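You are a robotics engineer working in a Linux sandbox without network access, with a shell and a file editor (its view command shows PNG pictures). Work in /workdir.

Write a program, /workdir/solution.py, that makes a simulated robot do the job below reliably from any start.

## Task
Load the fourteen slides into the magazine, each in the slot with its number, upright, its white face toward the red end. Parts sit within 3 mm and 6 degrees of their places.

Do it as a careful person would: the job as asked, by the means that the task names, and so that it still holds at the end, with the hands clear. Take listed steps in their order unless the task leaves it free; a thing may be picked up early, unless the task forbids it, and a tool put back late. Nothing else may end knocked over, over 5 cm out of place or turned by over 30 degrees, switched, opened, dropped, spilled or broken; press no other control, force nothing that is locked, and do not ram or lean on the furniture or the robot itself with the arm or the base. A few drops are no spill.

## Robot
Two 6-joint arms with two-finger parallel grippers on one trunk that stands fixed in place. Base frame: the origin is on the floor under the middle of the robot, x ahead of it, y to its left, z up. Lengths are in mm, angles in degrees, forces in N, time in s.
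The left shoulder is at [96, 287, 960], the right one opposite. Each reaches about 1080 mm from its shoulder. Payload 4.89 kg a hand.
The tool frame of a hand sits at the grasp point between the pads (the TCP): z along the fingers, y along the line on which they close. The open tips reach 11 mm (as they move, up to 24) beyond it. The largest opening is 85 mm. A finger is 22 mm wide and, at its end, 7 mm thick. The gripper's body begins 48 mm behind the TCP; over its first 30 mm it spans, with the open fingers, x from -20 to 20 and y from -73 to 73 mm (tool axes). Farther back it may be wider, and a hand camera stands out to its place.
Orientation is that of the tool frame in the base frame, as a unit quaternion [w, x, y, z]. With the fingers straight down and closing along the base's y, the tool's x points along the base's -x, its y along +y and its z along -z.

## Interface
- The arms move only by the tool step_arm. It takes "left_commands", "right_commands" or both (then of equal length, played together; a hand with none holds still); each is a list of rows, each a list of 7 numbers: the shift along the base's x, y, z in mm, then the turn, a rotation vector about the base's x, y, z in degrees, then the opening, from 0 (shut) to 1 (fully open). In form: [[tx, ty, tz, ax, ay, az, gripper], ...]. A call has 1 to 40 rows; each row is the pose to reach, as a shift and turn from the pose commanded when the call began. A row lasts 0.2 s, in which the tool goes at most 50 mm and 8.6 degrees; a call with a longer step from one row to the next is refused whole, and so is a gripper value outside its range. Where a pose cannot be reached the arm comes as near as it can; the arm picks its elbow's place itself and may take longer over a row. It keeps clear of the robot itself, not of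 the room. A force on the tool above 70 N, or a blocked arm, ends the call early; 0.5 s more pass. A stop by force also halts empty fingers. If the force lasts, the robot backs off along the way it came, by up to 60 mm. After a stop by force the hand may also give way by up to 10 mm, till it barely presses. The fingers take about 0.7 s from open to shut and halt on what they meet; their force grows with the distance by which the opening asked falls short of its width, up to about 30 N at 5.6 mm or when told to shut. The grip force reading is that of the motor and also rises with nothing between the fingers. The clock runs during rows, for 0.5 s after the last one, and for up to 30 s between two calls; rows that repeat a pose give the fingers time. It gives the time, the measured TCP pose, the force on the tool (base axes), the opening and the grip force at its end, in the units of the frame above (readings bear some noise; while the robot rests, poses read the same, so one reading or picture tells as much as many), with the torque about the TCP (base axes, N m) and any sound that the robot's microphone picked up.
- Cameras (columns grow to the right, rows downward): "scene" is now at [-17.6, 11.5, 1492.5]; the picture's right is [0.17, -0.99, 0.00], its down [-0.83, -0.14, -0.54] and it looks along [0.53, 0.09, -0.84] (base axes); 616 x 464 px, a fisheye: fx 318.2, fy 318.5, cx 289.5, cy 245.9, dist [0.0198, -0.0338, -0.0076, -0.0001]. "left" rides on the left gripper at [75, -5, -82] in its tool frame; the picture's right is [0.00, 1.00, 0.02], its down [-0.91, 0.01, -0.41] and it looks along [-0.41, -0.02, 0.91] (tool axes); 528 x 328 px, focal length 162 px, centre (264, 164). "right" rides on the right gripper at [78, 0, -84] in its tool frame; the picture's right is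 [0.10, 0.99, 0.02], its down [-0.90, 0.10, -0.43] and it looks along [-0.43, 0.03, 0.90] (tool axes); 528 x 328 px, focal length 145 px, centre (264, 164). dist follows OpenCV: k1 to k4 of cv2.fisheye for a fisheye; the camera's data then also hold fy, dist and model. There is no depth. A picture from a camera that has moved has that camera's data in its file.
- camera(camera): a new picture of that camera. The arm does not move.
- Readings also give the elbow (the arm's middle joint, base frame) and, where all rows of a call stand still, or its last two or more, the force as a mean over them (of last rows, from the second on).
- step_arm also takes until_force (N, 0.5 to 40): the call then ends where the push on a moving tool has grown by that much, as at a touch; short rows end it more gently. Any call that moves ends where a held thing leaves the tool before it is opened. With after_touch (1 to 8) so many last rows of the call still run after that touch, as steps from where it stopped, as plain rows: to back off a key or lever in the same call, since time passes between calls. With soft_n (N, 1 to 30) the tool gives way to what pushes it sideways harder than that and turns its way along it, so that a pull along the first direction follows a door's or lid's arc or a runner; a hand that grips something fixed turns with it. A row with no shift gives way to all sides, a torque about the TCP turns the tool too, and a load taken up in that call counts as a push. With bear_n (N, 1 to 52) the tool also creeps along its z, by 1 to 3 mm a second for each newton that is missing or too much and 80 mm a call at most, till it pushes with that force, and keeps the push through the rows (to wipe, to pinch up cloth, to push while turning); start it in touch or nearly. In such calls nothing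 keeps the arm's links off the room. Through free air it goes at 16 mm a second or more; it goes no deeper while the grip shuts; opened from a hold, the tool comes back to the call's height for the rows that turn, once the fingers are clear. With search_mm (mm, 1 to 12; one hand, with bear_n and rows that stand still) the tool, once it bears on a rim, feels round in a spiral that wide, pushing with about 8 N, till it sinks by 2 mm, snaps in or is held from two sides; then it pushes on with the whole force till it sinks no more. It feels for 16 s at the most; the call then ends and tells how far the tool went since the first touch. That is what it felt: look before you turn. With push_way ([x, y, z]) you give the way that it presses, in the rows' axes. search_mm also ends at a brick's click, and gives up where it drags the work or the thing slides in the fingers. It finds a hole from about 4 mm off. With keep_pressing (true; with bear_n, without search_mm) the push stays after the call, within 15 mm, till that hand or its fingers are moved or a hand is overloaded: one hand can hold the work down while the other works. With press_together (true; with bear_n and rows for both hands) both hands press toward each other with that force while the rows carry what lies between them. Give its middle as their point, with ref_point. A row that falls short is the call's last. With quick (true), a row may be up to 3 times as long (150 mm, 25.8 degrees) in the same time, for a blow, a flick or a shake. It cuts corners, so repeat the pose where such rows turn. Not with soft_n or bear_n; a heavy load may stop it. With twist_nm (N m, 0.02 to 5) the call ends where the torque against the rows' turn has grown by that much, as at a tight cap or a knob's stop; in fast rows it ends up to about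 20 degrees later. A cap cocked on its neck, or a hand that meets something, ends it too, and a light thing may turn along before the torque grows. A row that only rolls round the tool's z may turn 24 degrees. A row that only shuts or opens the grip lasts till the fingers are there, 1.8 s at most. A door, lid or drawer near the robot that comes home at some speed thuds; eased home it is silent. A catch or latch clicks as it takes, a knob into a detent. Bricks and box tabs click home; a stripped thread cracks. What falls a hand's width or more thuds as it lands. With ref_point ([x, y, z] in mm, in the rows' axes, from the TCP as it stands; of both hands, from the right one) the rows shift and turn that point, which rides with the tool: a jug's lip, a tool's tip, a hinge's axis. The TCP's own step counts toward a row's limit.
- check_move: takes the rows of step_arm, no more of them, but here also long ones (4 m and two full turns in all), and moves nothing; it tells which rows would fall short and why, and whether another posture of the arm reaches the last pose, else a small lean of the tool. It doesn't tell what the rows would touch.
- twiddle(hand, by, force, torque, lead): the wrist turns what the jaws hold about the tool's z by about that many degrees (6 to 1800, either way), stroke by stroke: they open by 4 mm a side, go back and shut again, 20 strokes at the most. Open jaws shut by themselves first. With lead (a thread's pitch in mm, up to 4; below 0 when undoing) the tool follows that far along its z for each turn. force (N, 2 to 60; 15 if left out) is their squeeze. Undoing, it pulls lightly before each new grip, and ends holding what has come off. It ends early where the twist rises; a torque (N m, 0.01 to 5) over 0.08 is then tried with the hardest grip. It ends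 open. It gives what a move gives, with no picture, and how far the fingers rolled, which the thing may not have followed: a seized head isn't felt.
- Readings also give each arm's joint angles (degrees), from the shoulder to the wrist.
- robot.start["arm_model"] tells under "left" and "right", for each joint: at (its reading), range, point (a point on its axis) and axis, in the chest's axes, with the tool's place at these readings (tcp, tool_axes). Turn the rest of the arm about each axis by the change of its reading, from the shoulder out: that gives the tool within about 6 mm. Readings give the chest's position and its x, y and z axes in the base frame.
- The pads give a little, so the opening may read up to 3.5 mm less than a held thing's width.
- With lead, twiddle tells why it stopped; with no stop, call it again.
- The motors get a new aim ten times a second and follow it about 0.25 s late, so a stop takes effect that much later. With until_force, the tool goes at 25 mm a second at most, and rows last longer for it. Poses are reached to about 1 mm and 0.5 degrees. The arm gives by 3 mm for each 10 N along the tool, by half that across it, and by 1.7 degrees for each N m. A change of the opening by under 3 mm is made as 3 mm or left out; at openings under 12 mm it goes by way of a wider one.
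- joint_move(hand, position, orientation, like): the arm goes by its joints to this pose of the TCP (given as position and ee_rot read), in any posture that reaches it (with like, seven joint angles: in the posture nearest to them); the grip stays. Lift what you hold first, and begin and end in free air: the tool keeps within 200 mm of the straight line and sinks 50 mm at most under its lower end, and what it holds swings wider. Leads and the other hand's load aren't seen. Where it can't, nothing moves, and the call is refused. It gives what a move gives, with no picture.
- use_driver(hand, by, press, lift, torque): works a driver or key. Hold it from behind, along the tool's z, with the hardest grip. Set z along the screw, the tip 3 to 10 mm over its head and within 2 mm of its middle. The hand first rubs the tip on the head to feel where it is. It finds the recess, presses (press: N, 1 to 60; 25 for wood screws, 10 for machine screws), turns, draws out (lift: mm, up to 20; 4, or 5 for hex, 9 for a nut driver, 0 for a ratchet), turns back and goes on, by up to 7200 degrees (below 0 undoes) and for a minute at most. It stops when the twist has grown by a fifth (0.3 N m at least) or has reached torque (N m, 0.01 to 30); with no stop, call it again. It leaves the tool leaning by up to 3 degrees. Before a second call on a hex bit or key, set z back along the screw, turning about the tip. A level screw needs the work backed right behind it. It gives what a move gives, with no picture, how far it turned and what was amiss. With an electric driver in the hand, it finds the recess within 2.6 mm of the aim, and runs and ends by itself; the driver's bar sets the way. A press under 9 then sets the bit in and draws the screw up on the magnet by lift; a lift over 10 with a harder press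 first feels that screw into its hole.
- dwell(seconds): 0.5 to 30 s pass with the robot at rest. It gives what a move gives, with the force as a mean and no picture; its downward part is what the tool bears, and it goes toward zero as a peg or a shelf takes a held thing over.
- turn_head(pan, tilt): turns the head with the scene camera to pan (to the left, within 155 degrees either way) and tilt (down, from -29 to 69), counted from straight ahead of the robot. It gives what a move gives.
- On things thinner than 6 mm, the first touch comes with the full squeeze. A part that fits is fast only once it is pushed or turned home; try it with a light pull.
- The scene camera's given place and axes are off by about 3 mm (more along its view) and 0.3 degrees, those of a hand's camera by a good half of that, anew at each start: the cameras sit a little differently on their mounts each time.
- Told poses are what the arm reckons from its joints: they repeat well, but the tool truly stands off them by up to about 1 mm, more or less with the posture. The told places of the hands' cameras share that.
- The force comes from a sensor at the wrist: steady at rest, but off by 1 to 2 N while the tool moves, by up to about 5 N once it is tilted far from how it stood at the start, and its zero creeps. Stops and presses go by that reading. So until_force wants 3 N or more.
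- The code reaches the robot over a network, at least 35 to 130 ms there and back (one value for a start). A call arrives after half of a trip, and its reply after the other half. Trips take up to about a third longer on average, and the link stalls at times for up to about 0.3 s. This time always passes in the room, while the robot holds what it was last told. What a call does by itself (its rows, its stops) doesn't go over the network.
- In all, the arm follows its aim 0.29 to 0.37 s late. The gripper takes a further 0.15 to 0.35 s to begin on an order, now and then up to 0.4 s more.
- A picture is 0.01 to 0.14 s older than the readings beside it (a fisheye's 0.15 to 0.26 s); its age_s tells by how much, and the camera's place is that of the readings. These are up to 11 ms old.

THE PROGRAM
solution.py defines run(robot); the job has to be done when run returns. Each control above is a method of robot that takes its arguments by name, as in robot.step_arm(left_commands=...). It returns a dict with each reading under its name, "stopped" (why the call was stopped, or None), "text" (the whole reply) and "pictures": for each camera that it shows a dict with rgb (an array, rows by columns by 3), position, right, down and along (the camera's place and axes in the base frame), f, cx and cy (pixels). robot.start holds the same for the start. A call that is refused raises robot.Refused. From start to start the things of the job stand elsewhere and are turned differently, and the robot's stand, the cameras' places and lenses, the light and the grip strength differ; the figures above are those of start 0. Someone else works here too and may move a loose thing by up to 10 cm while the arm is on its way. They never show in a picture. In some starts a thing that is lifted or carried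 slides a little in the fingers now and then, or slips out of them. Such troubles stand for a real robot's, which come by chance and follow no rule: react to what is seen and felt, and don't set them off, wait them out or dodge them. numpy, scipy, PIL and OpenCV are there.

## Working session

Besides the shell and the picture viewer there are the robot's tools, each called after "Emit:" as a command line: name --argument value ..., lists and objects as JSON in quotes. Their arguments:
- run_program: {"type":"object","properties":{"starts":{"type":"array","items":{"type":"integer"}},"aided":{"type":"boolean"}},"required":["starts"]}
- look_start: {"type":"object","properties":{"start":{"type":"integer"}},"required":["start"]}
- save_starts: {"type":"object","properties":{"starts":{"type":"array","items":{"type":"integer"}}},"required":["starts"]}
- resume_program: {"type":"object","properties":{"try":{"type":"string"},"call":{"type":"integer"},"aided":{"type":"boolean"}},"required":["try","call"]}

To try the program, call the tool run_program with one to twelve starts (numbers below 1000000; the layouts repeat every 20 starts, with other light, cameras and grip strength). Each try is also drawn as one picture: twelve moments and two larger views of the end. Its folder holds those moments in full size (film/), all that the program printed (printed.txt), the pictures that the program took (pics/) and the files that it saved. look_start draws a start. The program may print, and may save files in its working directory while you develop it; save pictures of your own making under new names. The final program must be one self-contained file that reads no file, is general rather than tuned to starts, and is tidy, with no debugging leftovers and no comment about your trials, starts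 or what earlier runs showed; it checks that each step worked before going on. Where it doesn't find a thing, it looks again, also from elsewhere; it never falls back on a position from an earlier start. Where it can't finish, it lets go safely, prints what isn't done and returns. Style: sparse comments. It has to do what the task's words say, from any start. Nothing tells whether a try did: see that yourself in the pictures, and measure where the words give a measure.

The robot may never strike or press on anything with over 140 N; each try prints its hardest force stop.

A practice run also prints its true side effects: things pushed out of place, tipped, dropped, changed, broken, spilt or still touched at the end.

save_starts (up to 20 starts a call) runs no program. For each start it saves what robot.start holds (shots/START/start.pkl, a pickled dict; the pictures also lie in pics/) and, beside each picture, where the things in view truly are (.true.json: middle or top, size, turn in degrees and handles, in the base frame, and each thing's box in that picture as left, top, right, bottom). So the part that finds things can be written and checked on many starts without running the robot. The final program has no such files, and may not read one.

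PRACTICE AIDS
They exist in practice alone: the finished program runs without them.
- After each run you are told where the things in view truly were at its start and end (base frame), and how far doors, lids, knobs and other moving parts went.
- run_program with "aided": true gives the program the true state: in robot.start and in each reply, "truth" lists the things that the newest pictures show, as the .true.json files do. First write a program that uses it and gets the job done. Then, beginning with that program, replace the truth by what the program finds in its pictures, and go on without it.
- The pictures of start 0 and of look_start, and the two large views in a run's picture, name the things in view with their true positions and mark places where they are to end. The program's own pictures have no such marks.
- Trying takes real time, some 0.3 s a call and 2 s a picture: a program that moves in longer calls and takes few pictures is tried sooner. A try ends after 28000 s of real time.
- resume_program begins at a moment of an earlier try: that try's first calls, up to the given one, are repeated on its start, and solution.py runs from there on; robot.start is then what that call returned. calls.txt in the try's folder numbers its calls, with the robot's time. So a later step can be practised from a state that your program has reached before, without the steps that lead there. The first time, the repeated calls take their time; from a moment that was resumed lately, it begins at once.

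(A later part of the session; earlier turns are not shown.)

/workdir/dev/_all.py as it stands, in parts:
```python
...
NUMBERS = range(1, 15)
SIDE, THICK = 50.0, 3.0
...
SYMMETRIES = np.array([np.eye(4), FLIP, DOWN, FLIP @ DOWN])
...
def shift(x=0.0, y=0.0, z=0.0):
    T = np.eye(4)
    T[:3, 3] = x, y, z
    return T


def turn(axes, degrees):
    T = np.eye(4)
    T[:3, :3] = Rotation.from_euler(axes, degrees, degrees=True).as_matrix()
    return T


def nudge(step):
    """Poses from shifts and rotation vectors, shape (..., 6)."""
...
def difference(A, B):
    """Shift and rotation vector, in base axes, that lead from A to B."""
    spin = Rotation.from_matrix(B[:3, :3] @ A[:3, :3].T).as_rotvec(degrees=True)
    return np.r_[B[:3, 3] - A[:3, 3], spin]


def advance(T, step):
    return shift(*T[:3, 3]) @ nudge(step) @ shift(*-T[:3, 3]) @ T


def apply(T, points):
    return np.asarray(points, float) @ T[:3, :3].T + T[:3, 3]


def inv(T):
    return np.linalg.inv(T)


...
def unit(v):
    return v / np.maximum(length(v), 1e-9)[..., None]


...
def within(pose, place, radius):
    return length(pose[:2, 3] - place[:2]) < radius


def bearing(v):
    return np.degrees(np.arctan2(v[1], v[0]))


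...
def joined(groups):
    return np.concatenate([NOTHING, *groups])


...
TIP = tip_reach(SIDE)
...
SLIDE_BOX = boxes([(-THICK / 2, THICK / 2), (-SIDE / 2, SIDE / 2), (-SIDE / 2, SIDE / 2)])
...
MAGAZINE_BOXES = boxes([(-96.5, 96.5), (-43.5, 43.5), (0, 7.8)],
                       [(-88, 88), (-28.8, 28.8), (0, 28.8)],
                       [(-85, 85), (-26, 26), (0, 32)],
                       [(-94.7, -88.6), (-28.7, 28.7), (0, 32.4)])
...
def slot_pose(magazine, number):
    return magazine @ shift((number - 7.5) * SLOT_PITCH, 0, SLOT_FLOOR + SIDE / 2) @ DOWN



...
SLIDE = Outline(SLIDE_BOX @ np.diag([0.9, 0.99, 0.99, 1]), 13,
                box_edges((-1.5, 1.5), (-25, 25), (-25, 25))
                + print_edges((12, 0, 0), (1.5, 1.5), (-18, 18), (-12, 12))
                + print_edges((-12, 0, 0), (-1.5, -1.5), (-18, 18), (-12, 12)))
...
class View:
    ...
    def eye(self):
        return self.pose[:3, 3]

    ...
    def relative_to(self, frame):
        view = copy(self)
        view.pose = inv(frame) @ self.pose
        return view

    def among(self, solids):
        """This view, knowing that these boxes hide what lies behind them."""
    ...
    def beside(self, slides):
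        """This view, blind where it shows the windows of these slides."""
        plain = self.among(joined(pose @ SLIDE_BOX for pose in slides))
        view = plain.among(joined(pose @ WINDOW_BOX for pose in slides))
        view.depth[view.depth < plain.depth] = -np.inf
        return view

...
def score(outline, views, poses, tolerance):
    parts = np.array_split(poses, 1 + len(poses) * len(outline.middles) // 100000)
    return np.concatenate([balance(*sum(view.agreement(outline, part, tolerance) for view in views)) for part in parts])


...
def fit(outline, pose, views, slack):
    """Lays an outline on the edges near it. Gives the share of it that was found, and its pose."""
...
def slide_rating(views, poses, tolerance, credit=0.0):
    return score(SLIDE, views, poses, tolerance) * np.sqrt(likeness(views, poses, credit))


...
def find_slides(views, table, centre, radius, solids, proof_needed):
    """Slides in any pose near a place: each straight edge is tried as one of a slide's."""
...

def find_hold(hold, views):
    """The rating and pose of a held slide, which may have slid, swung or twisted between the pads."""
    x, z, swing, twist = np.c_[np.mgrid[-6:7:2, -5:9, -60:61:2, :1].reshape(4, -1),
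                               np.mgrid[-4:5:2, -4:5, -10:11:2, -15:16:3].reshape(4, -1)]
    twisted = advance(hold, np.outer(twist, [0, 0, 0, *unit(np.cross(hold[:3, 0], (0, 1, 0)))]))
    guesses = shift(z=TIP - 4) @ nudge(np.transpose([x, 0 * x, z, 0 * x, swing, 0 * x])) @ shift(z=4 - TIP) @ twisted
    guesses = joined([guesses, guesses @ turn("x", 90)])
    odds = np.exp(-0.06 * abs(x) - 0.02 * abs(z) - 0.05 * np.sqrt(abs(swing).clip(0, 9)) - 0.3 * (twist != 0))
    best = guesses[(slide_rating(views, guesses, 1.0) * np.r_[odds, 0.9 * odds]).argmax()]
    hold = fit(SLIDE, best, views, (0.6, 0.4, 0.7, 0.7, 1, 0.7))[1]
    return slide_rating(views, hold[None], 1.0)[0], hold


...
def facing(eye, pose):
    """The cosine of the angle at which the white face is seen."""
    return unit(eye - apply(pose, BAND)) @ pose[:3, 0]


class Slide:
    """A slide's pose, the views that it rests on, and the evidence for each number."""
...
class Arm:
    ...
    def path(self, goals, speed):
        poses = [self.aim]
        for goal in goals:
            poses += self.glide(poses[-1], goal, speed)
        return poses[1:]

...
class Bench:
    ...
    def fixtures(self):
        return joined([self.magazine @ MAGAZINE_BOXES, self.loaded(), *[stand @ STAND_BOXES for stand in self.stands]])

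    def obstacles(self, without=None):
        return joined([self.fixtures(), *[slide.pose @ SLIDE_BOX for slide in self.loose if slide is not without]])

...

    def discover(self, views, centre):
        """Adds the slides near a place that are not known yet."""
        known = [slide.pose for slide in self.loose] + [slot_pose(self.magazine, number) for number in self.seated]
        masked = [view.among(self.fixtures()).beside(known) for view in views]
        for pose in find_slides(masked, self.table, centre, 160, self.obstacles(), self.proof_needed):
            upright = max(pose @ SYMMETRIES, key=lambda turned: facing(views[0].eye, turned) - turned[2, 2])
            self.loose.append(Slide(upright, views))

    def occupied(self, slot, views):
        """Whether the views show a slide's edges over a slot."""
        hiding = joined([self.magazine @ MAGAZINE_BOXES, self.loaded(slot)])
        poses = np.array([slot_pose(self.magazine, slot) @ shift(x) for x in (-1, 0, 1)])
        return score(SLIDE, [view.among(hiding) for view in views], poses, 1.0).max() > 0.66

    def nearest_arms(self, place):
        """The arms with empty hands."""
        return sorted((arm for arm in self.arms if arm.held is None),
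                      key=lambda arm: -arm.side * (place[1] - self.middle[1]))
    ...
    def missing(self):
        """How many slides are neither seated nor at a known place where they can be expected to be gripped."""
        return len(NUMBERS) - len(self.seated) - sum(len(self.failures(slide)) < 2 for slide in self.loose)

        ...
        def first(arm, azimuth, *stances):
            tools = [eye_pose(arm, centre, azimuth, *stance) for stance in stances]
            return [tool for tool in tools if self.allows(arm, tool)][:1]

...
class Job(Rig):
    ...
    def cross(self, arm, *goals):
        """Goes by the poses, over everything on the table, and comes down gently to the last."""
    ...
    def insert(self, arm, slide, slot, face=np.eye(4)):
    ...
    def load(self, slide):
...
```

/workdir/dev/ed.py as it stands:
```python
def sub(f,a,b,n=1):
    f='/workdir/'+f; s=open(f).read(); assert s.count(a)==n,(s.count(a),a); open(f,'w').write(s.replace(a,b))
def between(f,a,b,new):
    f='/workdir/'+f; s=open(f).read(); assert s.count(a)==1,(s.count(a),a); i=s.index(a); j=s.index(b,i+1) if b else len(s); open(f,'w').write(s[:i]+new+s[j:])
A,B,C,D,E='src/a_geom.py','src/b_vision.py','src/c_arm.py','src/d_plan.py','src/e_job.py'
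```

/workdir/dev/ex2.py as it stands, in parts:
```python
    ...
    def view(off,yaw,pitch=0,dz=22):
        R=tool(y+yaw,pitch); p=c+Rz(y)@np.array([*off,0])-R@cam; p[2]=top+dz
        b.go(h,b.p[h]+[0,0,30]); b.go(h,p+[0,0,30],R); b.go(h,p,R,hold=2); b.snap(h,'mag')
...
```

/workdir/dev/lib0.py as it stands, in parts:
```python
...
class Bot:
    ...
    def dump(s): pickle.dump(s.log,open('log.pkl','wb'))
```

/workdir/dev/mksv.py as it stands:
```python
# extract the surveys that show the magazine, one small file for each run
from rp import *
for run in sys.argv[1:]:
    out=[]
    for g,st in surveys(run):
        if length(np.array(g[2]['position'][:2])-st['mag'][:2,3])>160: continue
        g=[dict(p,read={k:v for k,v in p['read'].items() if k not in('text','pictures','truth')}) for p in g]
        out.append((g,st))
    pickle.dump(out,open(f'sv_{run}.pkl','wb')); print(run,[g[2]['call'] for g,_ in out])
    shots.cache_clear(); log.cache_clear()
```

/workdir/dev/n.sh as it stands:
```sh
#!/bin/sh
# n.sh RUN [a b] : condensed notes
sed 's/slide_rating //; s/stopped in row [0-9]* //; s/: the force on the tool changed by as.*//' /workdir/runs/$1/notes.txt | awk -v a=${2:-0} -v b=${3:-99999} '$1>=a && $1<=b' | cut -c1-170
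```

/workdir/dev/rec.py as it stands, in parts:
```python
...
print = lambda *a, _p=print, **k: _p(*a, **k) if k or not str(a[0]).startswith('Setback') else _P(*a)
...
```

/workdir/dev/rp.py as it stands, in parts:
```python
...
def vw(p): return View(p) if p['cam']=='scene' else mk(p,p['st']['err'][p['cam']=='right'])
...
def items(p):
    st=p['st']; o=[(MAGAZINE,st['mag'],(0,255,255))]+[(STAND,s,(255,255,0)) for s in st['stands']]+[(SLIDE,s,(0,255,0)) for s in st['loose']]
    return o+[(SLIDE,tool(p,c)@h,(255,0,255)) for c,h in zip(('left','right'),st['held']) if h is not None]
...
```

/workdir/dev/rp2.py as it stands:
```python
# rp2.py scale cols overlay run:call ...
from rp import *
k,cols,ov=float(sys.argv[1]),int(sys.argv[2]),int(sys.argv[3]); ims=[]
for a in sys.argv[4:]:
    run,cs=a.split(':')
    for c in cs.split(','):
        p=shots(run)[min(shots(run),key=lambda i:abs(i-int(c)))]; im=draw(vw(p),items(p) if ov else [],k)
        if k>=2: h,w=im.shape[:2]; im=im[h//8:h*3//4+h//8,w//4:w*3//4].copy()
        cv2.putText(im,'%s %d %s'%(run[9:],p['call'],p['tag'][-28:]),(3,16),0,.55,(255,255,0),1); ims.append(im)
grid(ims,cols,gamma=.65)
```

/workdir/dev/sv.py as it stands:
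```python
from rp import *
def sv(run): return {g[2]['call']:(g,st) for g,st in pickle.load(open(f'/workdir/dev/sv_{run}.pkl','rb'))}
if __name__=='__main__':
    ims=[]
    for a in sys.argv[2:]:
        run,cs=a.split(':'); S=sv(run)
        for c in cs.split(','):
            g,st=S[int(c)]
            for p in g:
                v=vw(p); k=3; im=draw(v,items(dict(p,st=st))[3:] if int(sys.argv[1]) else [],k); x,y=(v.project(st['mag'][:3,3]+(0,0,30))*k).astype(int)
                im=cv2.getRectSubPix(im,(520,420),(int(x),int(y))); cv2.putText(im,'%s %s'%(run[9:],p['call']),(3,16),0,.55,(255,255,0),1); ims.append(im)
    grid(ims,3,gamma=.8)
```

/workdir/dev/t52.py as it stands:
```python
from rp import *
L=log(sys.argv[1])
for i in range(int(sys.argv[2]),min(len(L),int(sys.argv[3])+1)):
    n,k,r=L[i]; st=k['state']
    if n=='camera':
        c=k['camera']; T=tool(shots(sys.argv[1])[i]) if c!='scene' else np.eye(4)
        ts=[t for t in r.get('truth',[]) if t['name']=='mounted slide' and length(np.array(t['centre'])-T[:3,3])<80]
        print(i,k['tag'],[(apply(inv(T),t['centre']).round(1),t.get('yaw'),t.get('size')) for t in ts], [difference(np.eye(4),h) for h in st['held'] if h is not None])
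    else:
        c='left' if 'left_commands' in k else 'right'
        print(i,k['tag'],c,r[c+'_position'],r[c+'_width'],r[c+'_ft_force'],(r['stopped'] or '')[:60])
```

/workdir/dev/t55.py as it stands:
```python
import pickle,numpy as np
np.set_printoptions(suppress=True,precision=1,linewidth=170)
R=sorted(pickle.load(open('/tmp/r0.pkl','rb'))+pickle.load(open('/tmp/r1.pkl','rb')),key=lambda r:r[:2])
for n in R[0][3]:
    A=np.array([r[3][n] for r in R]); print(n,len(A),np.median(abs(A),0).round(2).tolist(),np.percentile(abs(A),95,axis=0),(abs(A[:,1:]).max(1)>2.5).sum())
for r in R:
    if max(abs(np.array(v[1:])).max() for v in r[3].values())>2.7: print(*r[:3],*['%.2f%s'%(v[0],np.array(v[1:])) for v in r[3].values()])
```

View /workdir/m1.png

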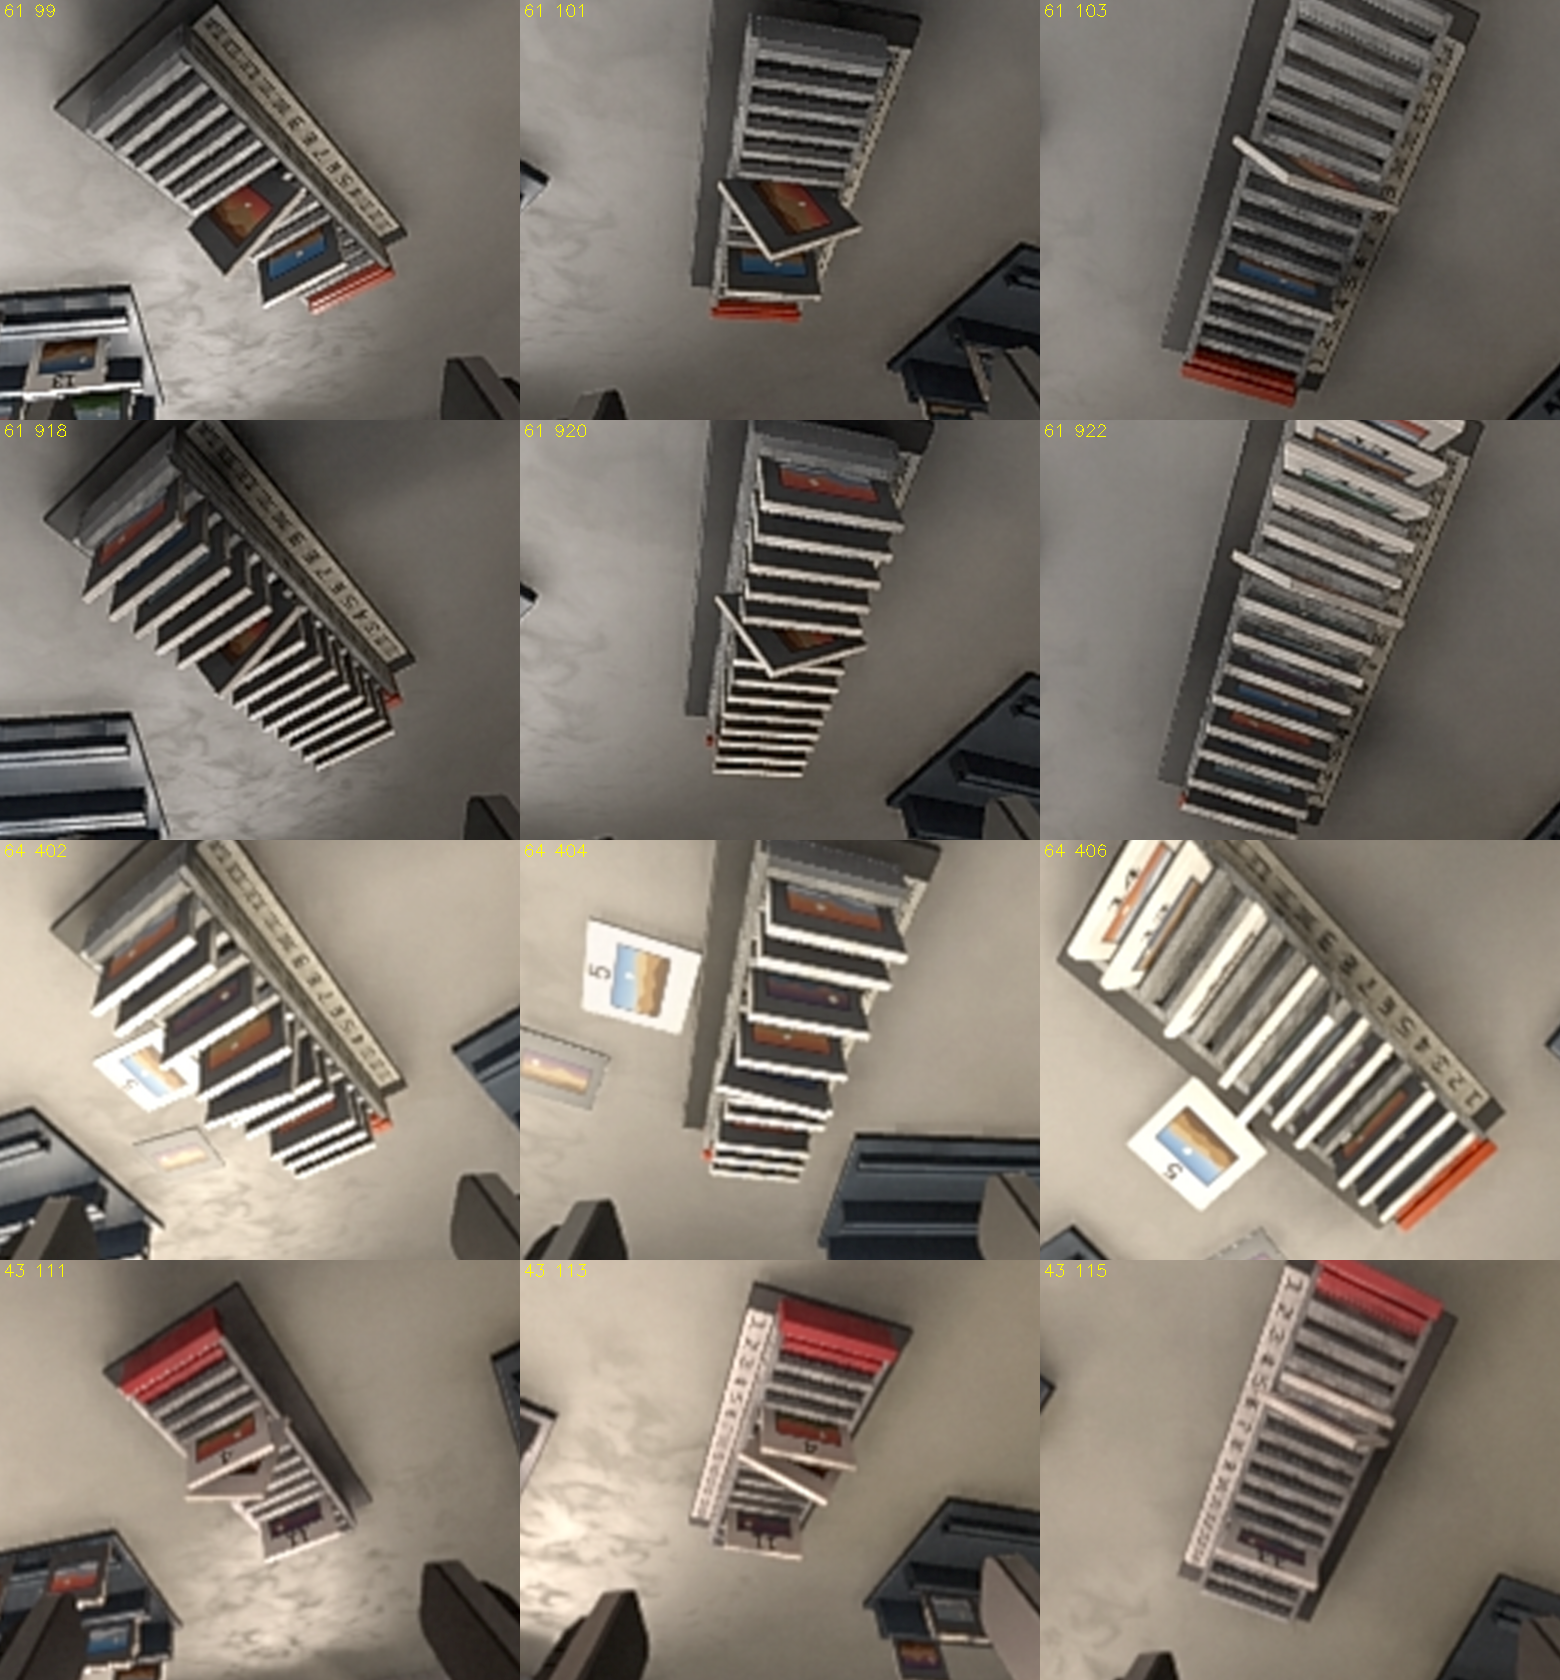

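```bash
cd /workdir; dev/n.sh 021_start61 780 1100 | grep -E 'Setback|find_slides|inspect|DONE|plan_pick|read_band .* 0\.[0-7]. 0' | cut -c1-150 | head -50
```

```text
788 load DONE 11 t=1670 
788 plan_pick right [  0.    0.   20.3  69.3  69.3 -69.3] 62.0 slide [552. -29.   9.] n[-0.  -0.2  1. ] z[ 1.  -0.1 -0. ] 
814 Setback: a slide's number cannot be read
825 find_slides [480. -13.]: 0.84[480. -13.   2.] n[ 0. -0.  1.] z[-0.  1.  0.] 
831 find_slides [639.  46.]:  
834 read_band 14 0.34 0.30 
834 inspect [10] seated 11 loose 1 
840 find_slides [ 718. -204.]:  
847 find_slides [714. 336.]:  
854 find_slides [ 428. -171.]:  
860 find_slides [ 638. -180.]:  
867 find_slides [447. 269.]:  
873 find_slides [657. 260.]:  
873 plan_pick right [ 0.   0.  20.3  0.  90.   0. ] 62.0 slide [480. -13.   2.] n[ 0. -0.  1.] z[ 0. -1. -0.] 
915 load DONE 12 t=1939 
922 find_slides [640.  46.]:  
928 read_band 14 0.36 0.30 
928 inspect [8, 10] seated 12 loose 0 
955 read_band 5 0.52 0.48 
958 read_band 14 0.37 0.32 
970 inspect range(1, 15) seated 12 loose 0 
976 find_slides [639.  47.]:  
982 read_band 9 0.40 0.39 
985 inspect [8, 10] seated 13 loose 0 
991 find_slides [ 718. -204.]:  
998 find_slides [714. 336.]:  
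1005 find_slides [438.  49.]:  
1012 find_slides [657. 260.]:  
1019 find_slides [857.  31.]:  
1025 find_slides [ 638. -180.]:  
1032 find_slides [447. 269.]:  
1040 find_slides [ 428. -171.]:  
1047 find_slides [867. 250.]:  
1054 find_slides [ 848. -189.]:  
1061 find_slides [667. 479.]:  
1068 find_slides [ 628. -400.]:  
1075 find_slides [457. 489.]:  
1081 find_slides [876. 470.]:  
1088 find_slides [ 418. -391.]:  
1094 find_slides [ 838. -409.]:  
1100 find_slides [639.  46.]:  
```

```bash
cd /workdir/dev && python mksv.py 019_start23 019_start42 019_start60 020_start28 020_start49 017_start20 017_start40 >/dev/null; cat > t57.py <<'EOF'
from sv import *
def cocked():
    x,y,up,a=np.mgrid[-1.5:2:1.5,-6:7:1.5,0:5:1.5,0:180:3].reshape(4,-1)
    rise=SIDE/2*(abs(np.sin(np.radians(a)))+abs(np.cos(np.radians(a)))-1)
    P=nudge(np.transpose([x,y,-rise-up,a,0*a,0*a]))
    return P[rise>2]
CK=cocked(); print(len(CK))
for run in sys.argv[1:]:
    for c,(g,st) in sv(run).items():
        if run.endswith('61') and c>1200: continue
        m=st['mag']; V=[vw(p) for p in g]; seated=g[2]['st']['seated']
        T={tuple(t['centre']) for p in g for t in p['truth'] if t['name']=='mounted slide'}
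        T=[apply(inv(m),t) for t in T]; odd=[t for t in T if abs(t[0])<95 and abs(t[1])<40 and abs(t[2]-36)>2]
        o=[]; t0=time.time()
        hid=joined([m@MAGAZINE_BOXES]+[slot_pose(m,n)@SLIDE_BOX for n in seated]); v=[x.among(hid) for x in V]
        for s in set(NUMBERS)-seated:
            P=slot_pose(m,s)@CK; sc=score(SLIDE,v,P,1.0); k=sc.argmax()
            true=any(abs(t[0]-(s-7.5)*12)<4 for t in odd); up=any(abs(t[0]-(s-7.5)*12)<4 and abs(t[1])<5 for t in T)
            o.append((sc[k],'%d%s %.2f/%.2f/%.2f a%d'%(s,'*' if true else 'u' if up else '',sc[k],slide_rating(v,P[k][None],1.)[0],slide_rating(v,P[k][None],1.,.8)[0],difference(np.eye(4),CK[k])[3])))
        print(run[9:],c,[(round(t[0]/12+7.5,1),round(t[1]),round(t[2])) for t in np.array(odd).tolist()],' | '.join(x for _,x in sorted(o)[::-1][:3]),'%.0fs'%(time.time()-t0),flush=True)
EOF
(python t57.py 021_start61 021_start43 021_start45 > /tmp/o1 & python t57.py 021_start64 019_start42 020_start28 020_start49 017_start20 017_start40 > /tmp/o2; wait); cat /tmp/o1 /tmp/o2
```

```text
5832
61 103 [(9.0, 0, 44)] 9* 0.87/0.76/0.78 a62 | 4 0.66/0.10/0.34 a84 | 6 0.64/0.32/0.32 a6 2s
61 173 [(9.0, 0, 44)] 9* 0.75/0.45/0.49 a62 | 4 0.55/0.00/0.38 a174 | 8 0.49/0.17/0.17 a156 2s
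61 180 [(9.0, 0, 44)] 9* 0.90/0.71/0.73 a62 | 6 0.65/0.35/0.35 a168 | 4 0.65/0.08/0.39 a84 2s
61 270 [(9.0, 0, 44)] 10u 0.76/0.64/0.66 a174 | 9* 0.74/0.45/0.45 a59 | 4 0.72/0.06/0.38 a84 2s
61 343 [(9.0, 0, 44)] 9* 0.72/0.49/0.51 a62 | 10u 0.57/0.28/0.28 a174 | 4 0.56/0.10/0.32 a84 2s
61 353 [(9.0, 0, 44)] 10u 0.78/0.58/0.60 a174 | 9* 0.77/0.47/0.49 a62 | 4 0.64/0.10/0.22 a174 2s
61 416 [(9.0, 0, 44)] 10u 0.65/0.42/0.51 a84 | 9* 0.58/0.27/0.33 a69 | 4 0.53/0.06/0.29 a168 2s
61 426 [(9.0, 0, 44)] 10u 0.77/0.54/0.56 a6 | 9* 0.76/0.44/0.46 a62 | 4 0.67/0.09/0.33 a174 2s
61 674 [(9.0, 0, 44)] 9* 0.78/0.41/0.44 a62 | 10u 0.74/0.53/0.55 a174 | 3 0.65/0.31/0.31 a171 1s
61 831 [(9.0, 0, 44)] 10u 0.76/0.03/0.44 a6 | 9* 0.76/0.45/0.47 a62 | 3 0.71/0.30/0.34 a174 1s
61 922 [(9.0, 0, 44)] 9* 0.77/0.45/0.47 a62 | 10u 0.76/0.03/0.48 a6 1s
61 976 [(9.0, 0, 44)] 10u 0.75/0.00/0.47 a174 | 9* 0.74/0.44/0.48 a62 1s
61 1100 [(9.0, 0, 44)] 9* 0.83/0.41/0.66 a66 0s
61 1154 [(9.0, 0, 44)] 9* 0.86/0.35/0.60 a62 0s
43 115 [(5.0, 0, 45)] 5* 0.78/0.37/0.62 a153 | 9 0.57/0.21/0.21 a6 | 12 0.56/0.03/0.30 a6 2s
43 134 [(5.0, 1, 45)] 5* 0.82/0.71/0.72 a153 | 12 0.61/0.00/0.34 a9 | 3 0.54/0.06/0.23 a29 2s
43 193 [(5.0, 1, 45)] 5* 0.80/0.28/0.61 a27 | 10 0.59/0.30/0.30 a9 | 12 0.56/0.04/0.30 a9 2s
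43 212 [(5.1, 1, 45)] 5* 0.86/0.71/0.72 a27 | 12 0.62/0.01/0.35 a6 | 3 0.55/0.05/0.26 a174 2s
43 600 []  0s
45 101 [] 10 0.56/0.21/0.21 a18 | 8 0.56/0.20/0.21 a6 | 9 0.54/0.18/0.18 a24 2s
45 126 [(10.9, -2, 45)] 11* 0.78/0.66/0.66 a33 | 4 0.57/0.10/0.22 a174 | 5 0.55/0.17/0.23 a168 2s
45 151 [] 6 0.56/0.20/0.21 a12 | 7 0.52/0.18/0.18 a12 | 8 0.52/0.18/0.18 a18 2s
45 194 [] 3 0.52/0.12/0.18 a171 | 9 0.52/0.14/0.14 a153 | 12 0.52/0.19/0.20 a6 2s
45 237 [(5.9, 1, 44)] 6* 0.74/0.60/0.62 a59 | 3 0.55/0.05/0.29 a14 | 12 0.55/0.31/0.31 a12 2s
45 569 []  0s
5832
64 93 [] 2u 0.73/0.52/0.54 a174 | 14 0.59/0.00/0.42 a36 | 13 0.58/0.00/0.41 a59 2s
64 164 [] 3 0.62/0.04/0.35 a174 | 5 0.61/0.13/0.37 a84 | 13 0.59/0.02/0.35 a174 1s
64 289 [] 3 0.57/0.11/0.27 a6 | 8 0.53/0.03/0.30 a174 | 5 0.52/0.07/0.33 a6 1s
64 370 [] 5 0.53/0.05/0.27 a6 | 12 0.51/0.01/0.34 a27 | 10 0.49/0.14/0.21 a18 1s
64 406 [(7.9, 3, 45)] 8* 0.72/0.21/0.52 a12 | 5 0.64/0.05/0.26 a168 | 12 0.60/0.14/0.24 a174 1s
64 428 [(8.0, 3, 45)] 8* 0.65/0.46/0.51 a6 | 12 0.55/0.00/0.40 a42 | 10 0.54/0.07/0.22 a14 1s
64 455 [(8.1, 3, 45)] 8* 0.70/0.02/0.39 a6 | 10 0.61/0.05/0.39 a6 | 12 0.60/0.04/0.18 a171 1s
64 525 [(7.9, 3, 45)] 9u 0.71/0.54/0.56 a174 | 5 0.67/0.06/0.30 a174 | 8* 0.66/0.36/0.36 a9 1s
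64 550 [(8.0, 3, 45)] 8* 0.66/0.49/0.54 a9 | 12 0.56/0.00/0.40 a51 | 9u 0.53/0.26/0.35 a6 1s
64 738 [] 9u 0.68/0.54/0.57 a6 | 10 0.58/0.00/0.32 a174 1s
64 763 []  0s
42 97 [] 1u 0.59/0.42/0.45 a6 | 6 0.51/0.00/0.34 a6 | 8 0.45/0.14/0.18 a96 2s
42 136 [] 6 0.57/0.01/0.32 a6 | 8 0.50/0.11/0.12 a12 | 11 0.49/0.28/0.28 a12 2s
42 155 [] 6 0.58/0.00/0.34 a6 | 11 0.54/0.32/0.32 a9 | 7 0.53/0.11/0.11 a9 2s
42 203 [] 6 0.58/0.01/0.34 a171 | 11 0.55/0.25/0.25 a9 | 1 0.51/0.21/0.25 a21 2s
42 265 [] 11 0.61/0.11/0.26 a174 | 6 0.57/0.01/0.33 a171 | 9 0.53/0.36/0.36 a9 2s
42 503 []  0s
28 75 [] 1 0.60/0.00/0.45 a6 | 2 0.56/0.01/0.36 a18 | 3 0.54/0.03/0.31 a111 2s
28 81 [] 1 0.54/0.27/0.27 a18 | 6 0.53/0.18/0.18 a174 | 2 0.52/0.17/0.17 a21 2s
28 399 [] 12 0.61/0.07/0.27 a171 | 10 0.56/0.15/0.21 a174 | 5 0.51/0.21/0.39 a78 1s
28 445 [] 12 0.63/0.09/0.23 a174 | 10 0.60/0.14/0.26 a174 | 5 0.48/0.11/0.29 a66 1s
28 545 [] 12 0.62/0.11/0.27 a174 | 10 0.59/0.12/0.21 a171 1s
28 603 [] 12 0.63/0.08/0.25 a174 0s
28 648 []  0s
49 271 [] 12 0.60/0.12/0.29 a149 | 10 0.56/0.08/0.36 a135 | 8 0.54/0.08/0.28 a135 1s
49 410 [] 3 0.52/0.01/0.35 a96 | 10 0.51/0.09/0.19 a149 1s
49 492 []  0s
20 253 [] 3 0.73/0.19/0.35 a174 | 6 0.72/0.07/0.31 a6 | 9 0.64/0.42/0.51 a99 1s
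20 259 [] 3 0.73/0.30/0.38 a171 | 6 0.67/0.10/0.29 a174 | 14 0.65/0.22/0.26 a147 1s
20 505 []  0s
40 252 [] 6 0.61/0.18/0.28 a174 | 3 0.58/0.09/0.24 a6 | 10 0.52/0.05/0.21 a102 1s
40 521 []  0s
```

```bash
cd /workdir && cat > /tmp/e.py <<'EOF'
import sys; sys.path.insert(0,'/workdir/dev')
from ed import *
sub(B,'''def find_hold(hold, views):''','''def find_cocked(views, seats):
    """Slides that stand on a corner in these slots, the clearest first."""
    x, y, lift, spin = np.mgrid[-1.5:2:1.5, -6:7:1.5, 0:5:1.5, 0:180:3].reshape(4, -1)
    rise = SIDE / 2 * (abs(np.sin(np.radians(spin))) + abs(np.cos(np.radians(spin))) - 1)
    cocked = nudge(np.transpose([x, y, -lift - rise, spin, 0 * x, 0 * x])[rise > 2])
    found = []
    for seat in seats:
        scores = score(SLIDE, views, seat @ cocked, 1.0)
        pose = seat @ cocked[scores.argmax()]
        if scores.max() > 0.68 and slide_rating(views, pose[None], 1.0, credit=0.8)[0] > 0.43:
            found.append((scores.max(), pose))
    return [pose for _, pose in sorted(found, key=itemgetter(0), reverse=True)]


def find_hold(hold, views):''')
between(D,'''    def discover(self''','''    def occupied(''','''    def discover(self, views, centre):
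        """Adds the slides near a place that are not known yet."""
        def add(poses):
            for pose in poses:
                upright = max(pose @ SYMMETRIES, key=lambda turned: facing(views[0].eye, turned) - turned[2, 2])
                self.loose.append(Slide(upright, views))
                known.append(upright)

        seats = {slot: slot_pose(self.magazine, slot) for slot in NUMBERS}
        known = [slide.pose for slide in self.loose] + [seats[slot] for slot in self.seated]
        masked = [view.among(self.fixtures()).beside(known) for view in views]
        add(find_slides(masked, self.table, centre, 160, self.obstacles(), self.proof_needed))
        if self.missing() > 0 and within(self.magazine, centre, 130):
            free = [seat for seat in seats.values() if not any(within(pose, seat[:3, 3], 8) for pose in known)]
            add(find_cocked([view.among(self.obstacles()) for view in views], free)[:self.missing()])

''')
EOF
python /tmp/e.py; dev/n.sh 021_start61 788 816; dev/n.sh 021_start45 126 168 | grep -v track; dev/n.sh 021_start64 383 400;  dev/n.sh 021_start64 455 508 | grep -v 'fit mag'
```

```text
788 fit mag 0.85 [ 0.1 -0.   0. ] 
788 read_band 11 0.92 0.76 
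788 load DONE 11 t=1670 
788 plan_pick right [  0.    0.   20.3  69.3  69.3 -69.3] 62.0 slide [552. -29.   9.] n[-0.  -0.2  1. ] z[ 1.  -0.1 -0. ] 
791 sight 0.88 
793 sight 0.76 
797 find_hold 0.58 d[-0.4  0.3 -0.2  0.1  0.2 -0. ] n=1 
797 read_band 8 0.82 0.81 
797 plan_show [479. -14.  86.] n[-0.2 -0.4  0.9] z[0.9 0.2 0.3] [ 78.2 -24.4  10.1 105.    3.2 -56.1] 
803 find_hold 0.61 d[ 0.   0.2  0.3  0.  -0.8  0. ] n=2 
805 plan_show [479. -14.  86.] n[-0.2 -0.5  0.8] z[ 0.9 -0.4 -0.1] [ 70.1  30.   27.   70.4  -3.4 -51.7] 
812 find_hold 0.62 d[ 0.5 -0.1 -0.3 -0.1 -1.4  0.1] n=2 
814 TROUBLE load a slide's number cannot be read
814 Setback: a slide's number cannot be read
126 find_slides [588. 189.]: 0.75[480. 236.   1.] n[ 0. -0. -1.] z[-0.8 -0.6 -0. ] 0.56[589. 186.  46.] n[ 0.8  0.6 -0. ] z[-0.3  0.5  0.8] 
126 plan_pick right [ 0.   0.  36.5  0.   0.   0. ] 62.0 slide [589. 186.  46.] n[-0.8 -0.6  0. ] z[ 0.3 -0.5 -0.8] 
128 sight 0.61 
128 read_band 13 0.93 0.92 
130 sight 0.62 
130 read_band 11 0.95 0.89 
134 find_hold 0.53 d[-1.7  0.4 -0.1  0.1 -4.9 -0.2] n=1 
134 read_band 11 0.95 0.83 
137 fit mag 0.95 [ 0. -0.  0.] 
138 find_hold 0.67 d[ 0.7  0.2 -0.1  0.1  2.  -0.3] n=1 
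138 read_band 11 0.95 0.83 
140 STOP insert/feel/_dropping (right hand)
142 STOP insert/feel/_dropping (right hand)
144 STOP insert/feel/_dropping (right hand)
151 find_slides [557. 162.]: 0.75[480. 236.   1.] n[ 0.  0. -1.] z[-0.7 -0.7 -0. ] 
155 fit mag 0.95 [ 0.4  0.2 -0.1] 
156 find_hold 0.73 d[ 0.6  0.3 -0.2 -0.2  2.7 -0.1] n=1 
156 read_band 11 0.93 0.81 
158 STOP insert/feel/_dropping (right hand)
160 STOP insert/feel/_dropping (right hand)
162 STOP insert/feel/_dropping (right hand)
164 STOP insert/feel/_dropping (right hand)
166 STOP insert/feel/_dropping (right hand)
166 TROUBLE load the slide does not go into slot 11
166 Setback: the slide does not go into slot 11
384 sight 0.86 
384 read_band 8 0.99 0.98 
386 sight 0.82 
386 read_band 8 0.97 0.94 
386 plan_pick right [ 0.   0.  36.5  0.   0.   0. ] 62.0 slide [ 756. -118.   47.] n[-1.  0. -0.] z[ 0.  0. -1.] 
388 sight 0.85 
388 read_band 8 0.97 0.94 
392 find_hold 0.72 d[ 0.2 -0.2 -0.9 -0.   0.   0.1] n=1 
392 read_band 8 0.97 0.93 
395 fit mag 0.90 [0.2 0.  0.1] 
396 find_hold 0.83 d[ 0.8  0.2  2.6  0.1  2.  -0. ] n=1 
396 read_band 8 0.98 0.97 
398 STOP insert/feel/_dropping (right hand): the held thing left the tool; the comm
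398 TROUBLE load the slide slipped out of the right hand
398 Setback: the slide slipped out of the right hand
455 track mag 0.88 [1.3 0.5 0.3] 
455 track mag 0.88 [2.2 0.6 0. ] 
455 find_slides [543.  64.]:  
458 read_band 2 0.98 0.91 
461 read_band 3 0.98 0.92 
464 read_band 4 0.98 0.92 
467 read_band 6 0.99 0.96 
470 read_band 7 0.97 0.89 
473 read_band 8 0.81 0.79 
476 read_band 11 0.98 0.90 
479 read_band 13 0.98 0.93 
479 inspect [2, 3, 4, 6, 7, 9, 11, 13] seated 8 loose 4 
486 find_slides [543. 284.]:  
493 find_slides [ 543. -156.]:  
499 find_slides [963.  64.]:  
502 sight 0.80 
504 sight 0.81 
506 sight 0.27 
506 TROUBLE load a slide is not where it was seen
506 Setback: a slide is not where it was seen
```

```bash
cd /workdir/dev; python t52.py 021_start45 128 146 | cut -c1-220; python rp2.py 2 4 1 021_start45:130,134,138,156 021_start64:506 021_start61:797,803,812
```

```text
128 pick/approach/sight_slide [] []
129 pick/approach/ease/feel/_dropping right [561.6, 225.0, 858.8] 62.5 [-0.4, -0.4, -0.4] 
130 pick/approach/sight_slide [] []
131 pick/feel/_dropping right [578.2, 203.5, 818.3] 62.5 [-1.3, -0.2, -0.8] 
132 pick/close_on/grip/move/_dropping right [578.1, 203.5, 818.4] 50.3 [-1.1, -0.2, -1.0] 
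133 pick/move/_dropping right [578.0, 203.6, 842.9] 50.3 [-0.9, -0.5, -0.7] 
134 pick/sight_hold [(array([-1.1,  1. , 34.9]), -49.0, [50.0, 3.0, 50.0])] [array([ 0.07,  0.  , 36.12,  0.14,  0.06,  0.39])]
135 insert/line_up/travel/cross/move/_dropping right [590.6, 190.6, 910.5] 50.3 [-0.1, -0.1, -0.4] 
136 insert/line_up/travel/cross/ease/feel/_dropping right [590.5, 189.8, 879.0] 50.3 [0.0, 0.1, 0.1] 
137 insert/line_up [(array([-1.1,  1.6, 35. ]), -46.0, [50.0, 3.0, 50.0])] [array([-1.65,  0.38, 35.98,  0.25, -4.8 ,  0.18])]
138 insert/line_up/sight_hold [(array([-1.1,  1.6, 35. ]), -46.0, [50.0, 3.0, 50.0])] [array([-1.65,  0.38, 35.98,  0.25, -4.8 ,  0.18])]
139 insert/move/_dropping right [589.5, 188.7, 879.2] 50.3 [0.1, 0.0, 0.1] 
140 insert/feel/_dropping right [590.3, 189.5, 833.0] 50.3 [0.5, 0.0, 0.4] stopped in row 11 (right hand): the force on the tool change
141 insert/move/_dropping right [589.2, 189.3, 837.9] 50.3 [-0.1, 0.1, -0.4] 
142 insert/feel/_dropping right [589.6, 190.8, 833.3] 50.3 [0.6, -0.3, 0.9] stopped in row 2 (right hand): the force on the tool changed
143 insert/move/_dropping right [590.9, 187.8, 838.2] 50.3 [-0.2, 0.1, -0.2] 
144 insert/feel/_dropping right [591.5, 188.2, 832.7] 50.3 [-0.3, 0.3, 0.4] stopped in row 3 (right hand): the force on the tool changed
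145 insert/survey/travel/park/cross/move/_dropping right [534.5, -222.3, 1309.9] 50.3 [0.5, 0.1, -0.3] 
146 insert/survey/travel/cross/move/_dropping left [493.6, 171.5, 913.0] 84.7 [0.3, 1.2, -0.6] 
```

View /workdir/m1.png

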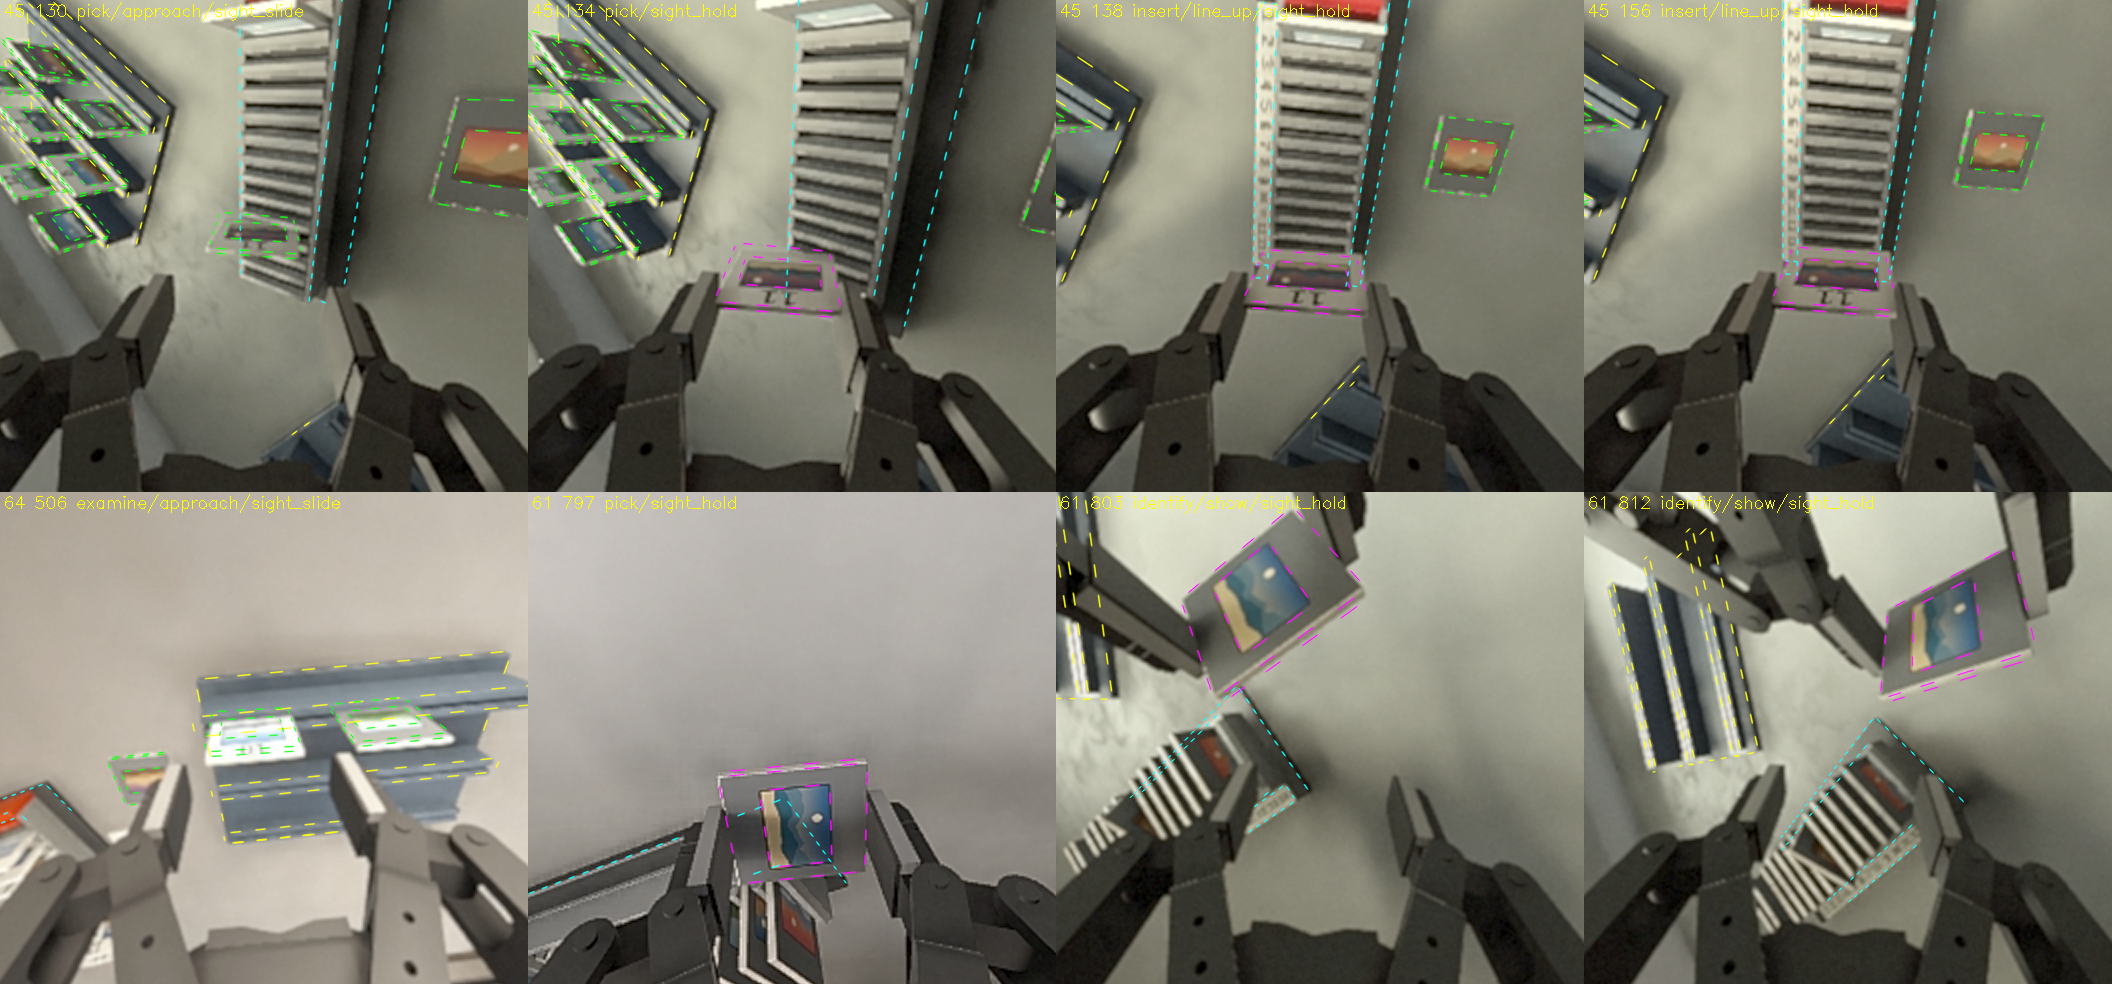

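```bash
cd /workdir/dev && python mkholds.py 013_start2 013_start41 014_start25 017_start20 017_start40 017_start8 019_start60 020_start28 020_start45 020_start49 021_start45 021_start64 021_start43 021_start67 && cat > t54.py <<'EOF'
from rp import *
eps=pickle.load(open('holds.pkl','rb'))
def fh(hold,views,tw=0.92,sl=.7,step=3):
    x, z, swing, twist = np.c_[np.mgrid[-6:7:2, -5:9, -60:61:2, :1].reshape(4, -1),
                               np.mgrid[-4:5:2, -4:5, -10:11:2, -15:16:step].reshape(4, -1)]
    twisted = advance(hold, np.outer(twist, [0, 0, 0, *unit(np.cross(hold[:3, 0], (0, 1, 0)))]))
    guesses = shift(z=TIP - 4) @ nudge(np.transpose([x, 0 * x, z, 0 * x, swing, 0 * x])) @ shift(z=4 - TIP) @ twisted
    guesses = joined([guesses, guesses @ turn("x", 90)])
    odds = np.exp(-0.06 * abs(x) - 0.02 * abs(z) - 0.05 * np.sqrt(abs(swing).clip(0, 9)))*np.where(twist,tw,1)
    odds=np.r_[odds, 0.9 * odds]; twist=np.r_[twist,twist]
    m=slide_rating(views, guesses, 1.0) * odds
    best=[(m*(np.sign(twist)==s)).argmax() for s in (0,1,-1)]
    holds=np.array([fit(SLIDE, guesses[k], views, (0.6, 0.4, 0.7, sl, 1, sl))[1] for k in best])
    r=slide_rating(views,holds,1.0); k=(r*(1,tw,tw)).argmax()
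    return r[k],holds[k]
V={'cur':find_hold,'post92':fh,'post92s':partial(fh,sl=1.5)}
part=int(sys.argv[1]); res=[]
for e in eps[part::2]:
    H={n:e['h0'] for n in V}
    for l in e['looks']:
        v=[vw(p).among(l['hid']).relative_to(l['T']) for p in l['P']]; row={}
        for n,f in V.items():
            r,h=f(H[n],v)
            if r>.3: H[n]=h
            if l['t']:
                W=l['T']@H[n]; t=l['t']; er=(np.array(t['centre'])-W[:3,3])@W[:3,:3]
                y=(bearing(W[:3,0])-t['yaw'])%180-90 if abs(W[2,2])>.97 else 0
                row[n]=(r,*er,y)
        if row: res.append((e['run'],l['call'],l['tag'][-25:],row))
pickle.dump(res,open(f'/tmp/r{part}.pkl','wb'))
EOF
(python t54.py 0 & python t54.py 1; wait); python t55.py
```

```text
253 496
cur 496 [0.77, 0.4, 0.38, 0.47, 0.19] [0.9 1.3 1.1 1.6 0.7] 10
post92 496 [0.77, 0.4, 0.38, 0.46, 0.19] [0.9 1.3 1.1 1.6 0.8] 8
post92s 496 [0.78, 0.41, 0.37, 0.46, 0.19] [0.9 1.3 1.1 1.6 0.9] 6
017_start40 359 hand_over/sight_hold 0.40[ 0.9 -3.1  0.6  0. ] 0.40[ 0.9 -3.1  0.6  0. ] 0.43[ 0.9 -3.1  0.7  0. ]
020_start28 418 pick/sight_hold 0.73[ 2.8 -1.8  0.2  0. ] 0.73[ 2.8 -1.8  0.2  0. ] 0.72[ 2.8 -1.8  0.2  0. ]
020_start28 518 pick/sight_hold 0.83[ 3.4 -2.5 -0.5  0. ] 0.83[ 3.4 -2.5 -0.5  0. ] 0.84[ 3.4 -2.5 -0.5  0. ]
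020_start45 93 pick/sight_hold 0.50[-0.4 -0.5 -0.5  0.2] 0.50[-0.4 -0.5 -0.5  0.2] 0.54[-1.6 -0.8 -1.4  3.8]
020_start49 310 insert/line_up/sight_hold 0.41[ 0.  -0.3  2.6  0.4] 0.50[ 0.2 -1.  -0.2 -8.1] 0.46[ 0.8 -0.5 -0.5 -0.9]
021_start45 138 insert/line_up/sight_hold 0.67[-0.1  0.9 -0.9 -3.3] 0.75[-0.1  0.8 -0.9 -1. ] 0.81[-0.1  0.8 -0.9  0.7]
021_start45 156 insert/line_up/sight_hold 0.73[ 0.5  0.8 -0.7 -2.9] 0.75[ 0.5  0.7 -0.7 -0.9] 0.85[ 0.4  0.8 -0.7  0.1]
021_start64 396 insert/line_up/sight_hold 0.83[-0.6 -0.3  4.9 -0.2] 0.83[-0.6 -0.3  4.9 -0.2] 0.82[-0.3 -0.3  4.3 -0.2]
021_start67 322 pick/sight_hold 0.74[-0.9 -1.4  4.9  0.1] 0.74[-0.9 -1.4  4.9  0.1] 0.78[-0.9 -1.4  4.9  0. ]
```

```bash
cd /workdir/dev && sed -i "s/^V=.*/V={'p80s15':partial(fh,sl=1.5,tw=.8),'p85s15':partial(fh,sl=1.5,tw=.85),'p80s22':partial(fh,sl=2.2,tw=.8)}/" t54.py && (python t54.py 0 & python t54.py 1; wait); python t55.py
```

```text
p80s15 496 [0.78, 0.41, 0.37, 0.46, 0.19] [0.9 1.3 1.1 1.6 0.8] 5
p85s15 496 [0.78, 0.41, 0.37, 0.46, 0.19] [0.9 1.3 1.1 1.6 0.8] 5
p80s22 496 [0.78, 0.39, 0.36, 0.46, 0.22] [0.9 1.3 1.1 1.6 1. ] 5
017_start40 359 hand_over/sight_hold 0.43[ 0.9 -3.1  0.7  0. ] 0.43[ 0.9 -3.1  0.7  0. ] 0.39[ 0.7 -3.   0.7  0. ]
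020_start28 418 pick/sight_hold 0.72[ 2.8 -1.8  0.2  0. ] 0.72[ 2.8 -1.8  0.2  0. ] 0.72[ 2.8 -1.8  0.2  0. ]
020_start28 518 pick/sight_hold 0.84[ 3.4 -2.5 -0.5  0. ] 0.84[ 3.4 -2.5 -0.5  0. ] 0.84[ 3.4 -2.5 -0.5  0. ]
021_start64 396 insert/line_up/sight_hold 0.82[-0.3 -0.3  4.3 -0.2] 0.82[-0.3 -0.3  4.3 -0.2] 0.84[-0.3 -0.3  4.3 -0.3]
021_start67 322 pick/sight_hold 0.78[-0.9 -1.4  4.9  0. ] 0.78[-0.9 -1.4  4.9  0. ] 0.77[-0.9 -1.4  4.9  0.1]
```

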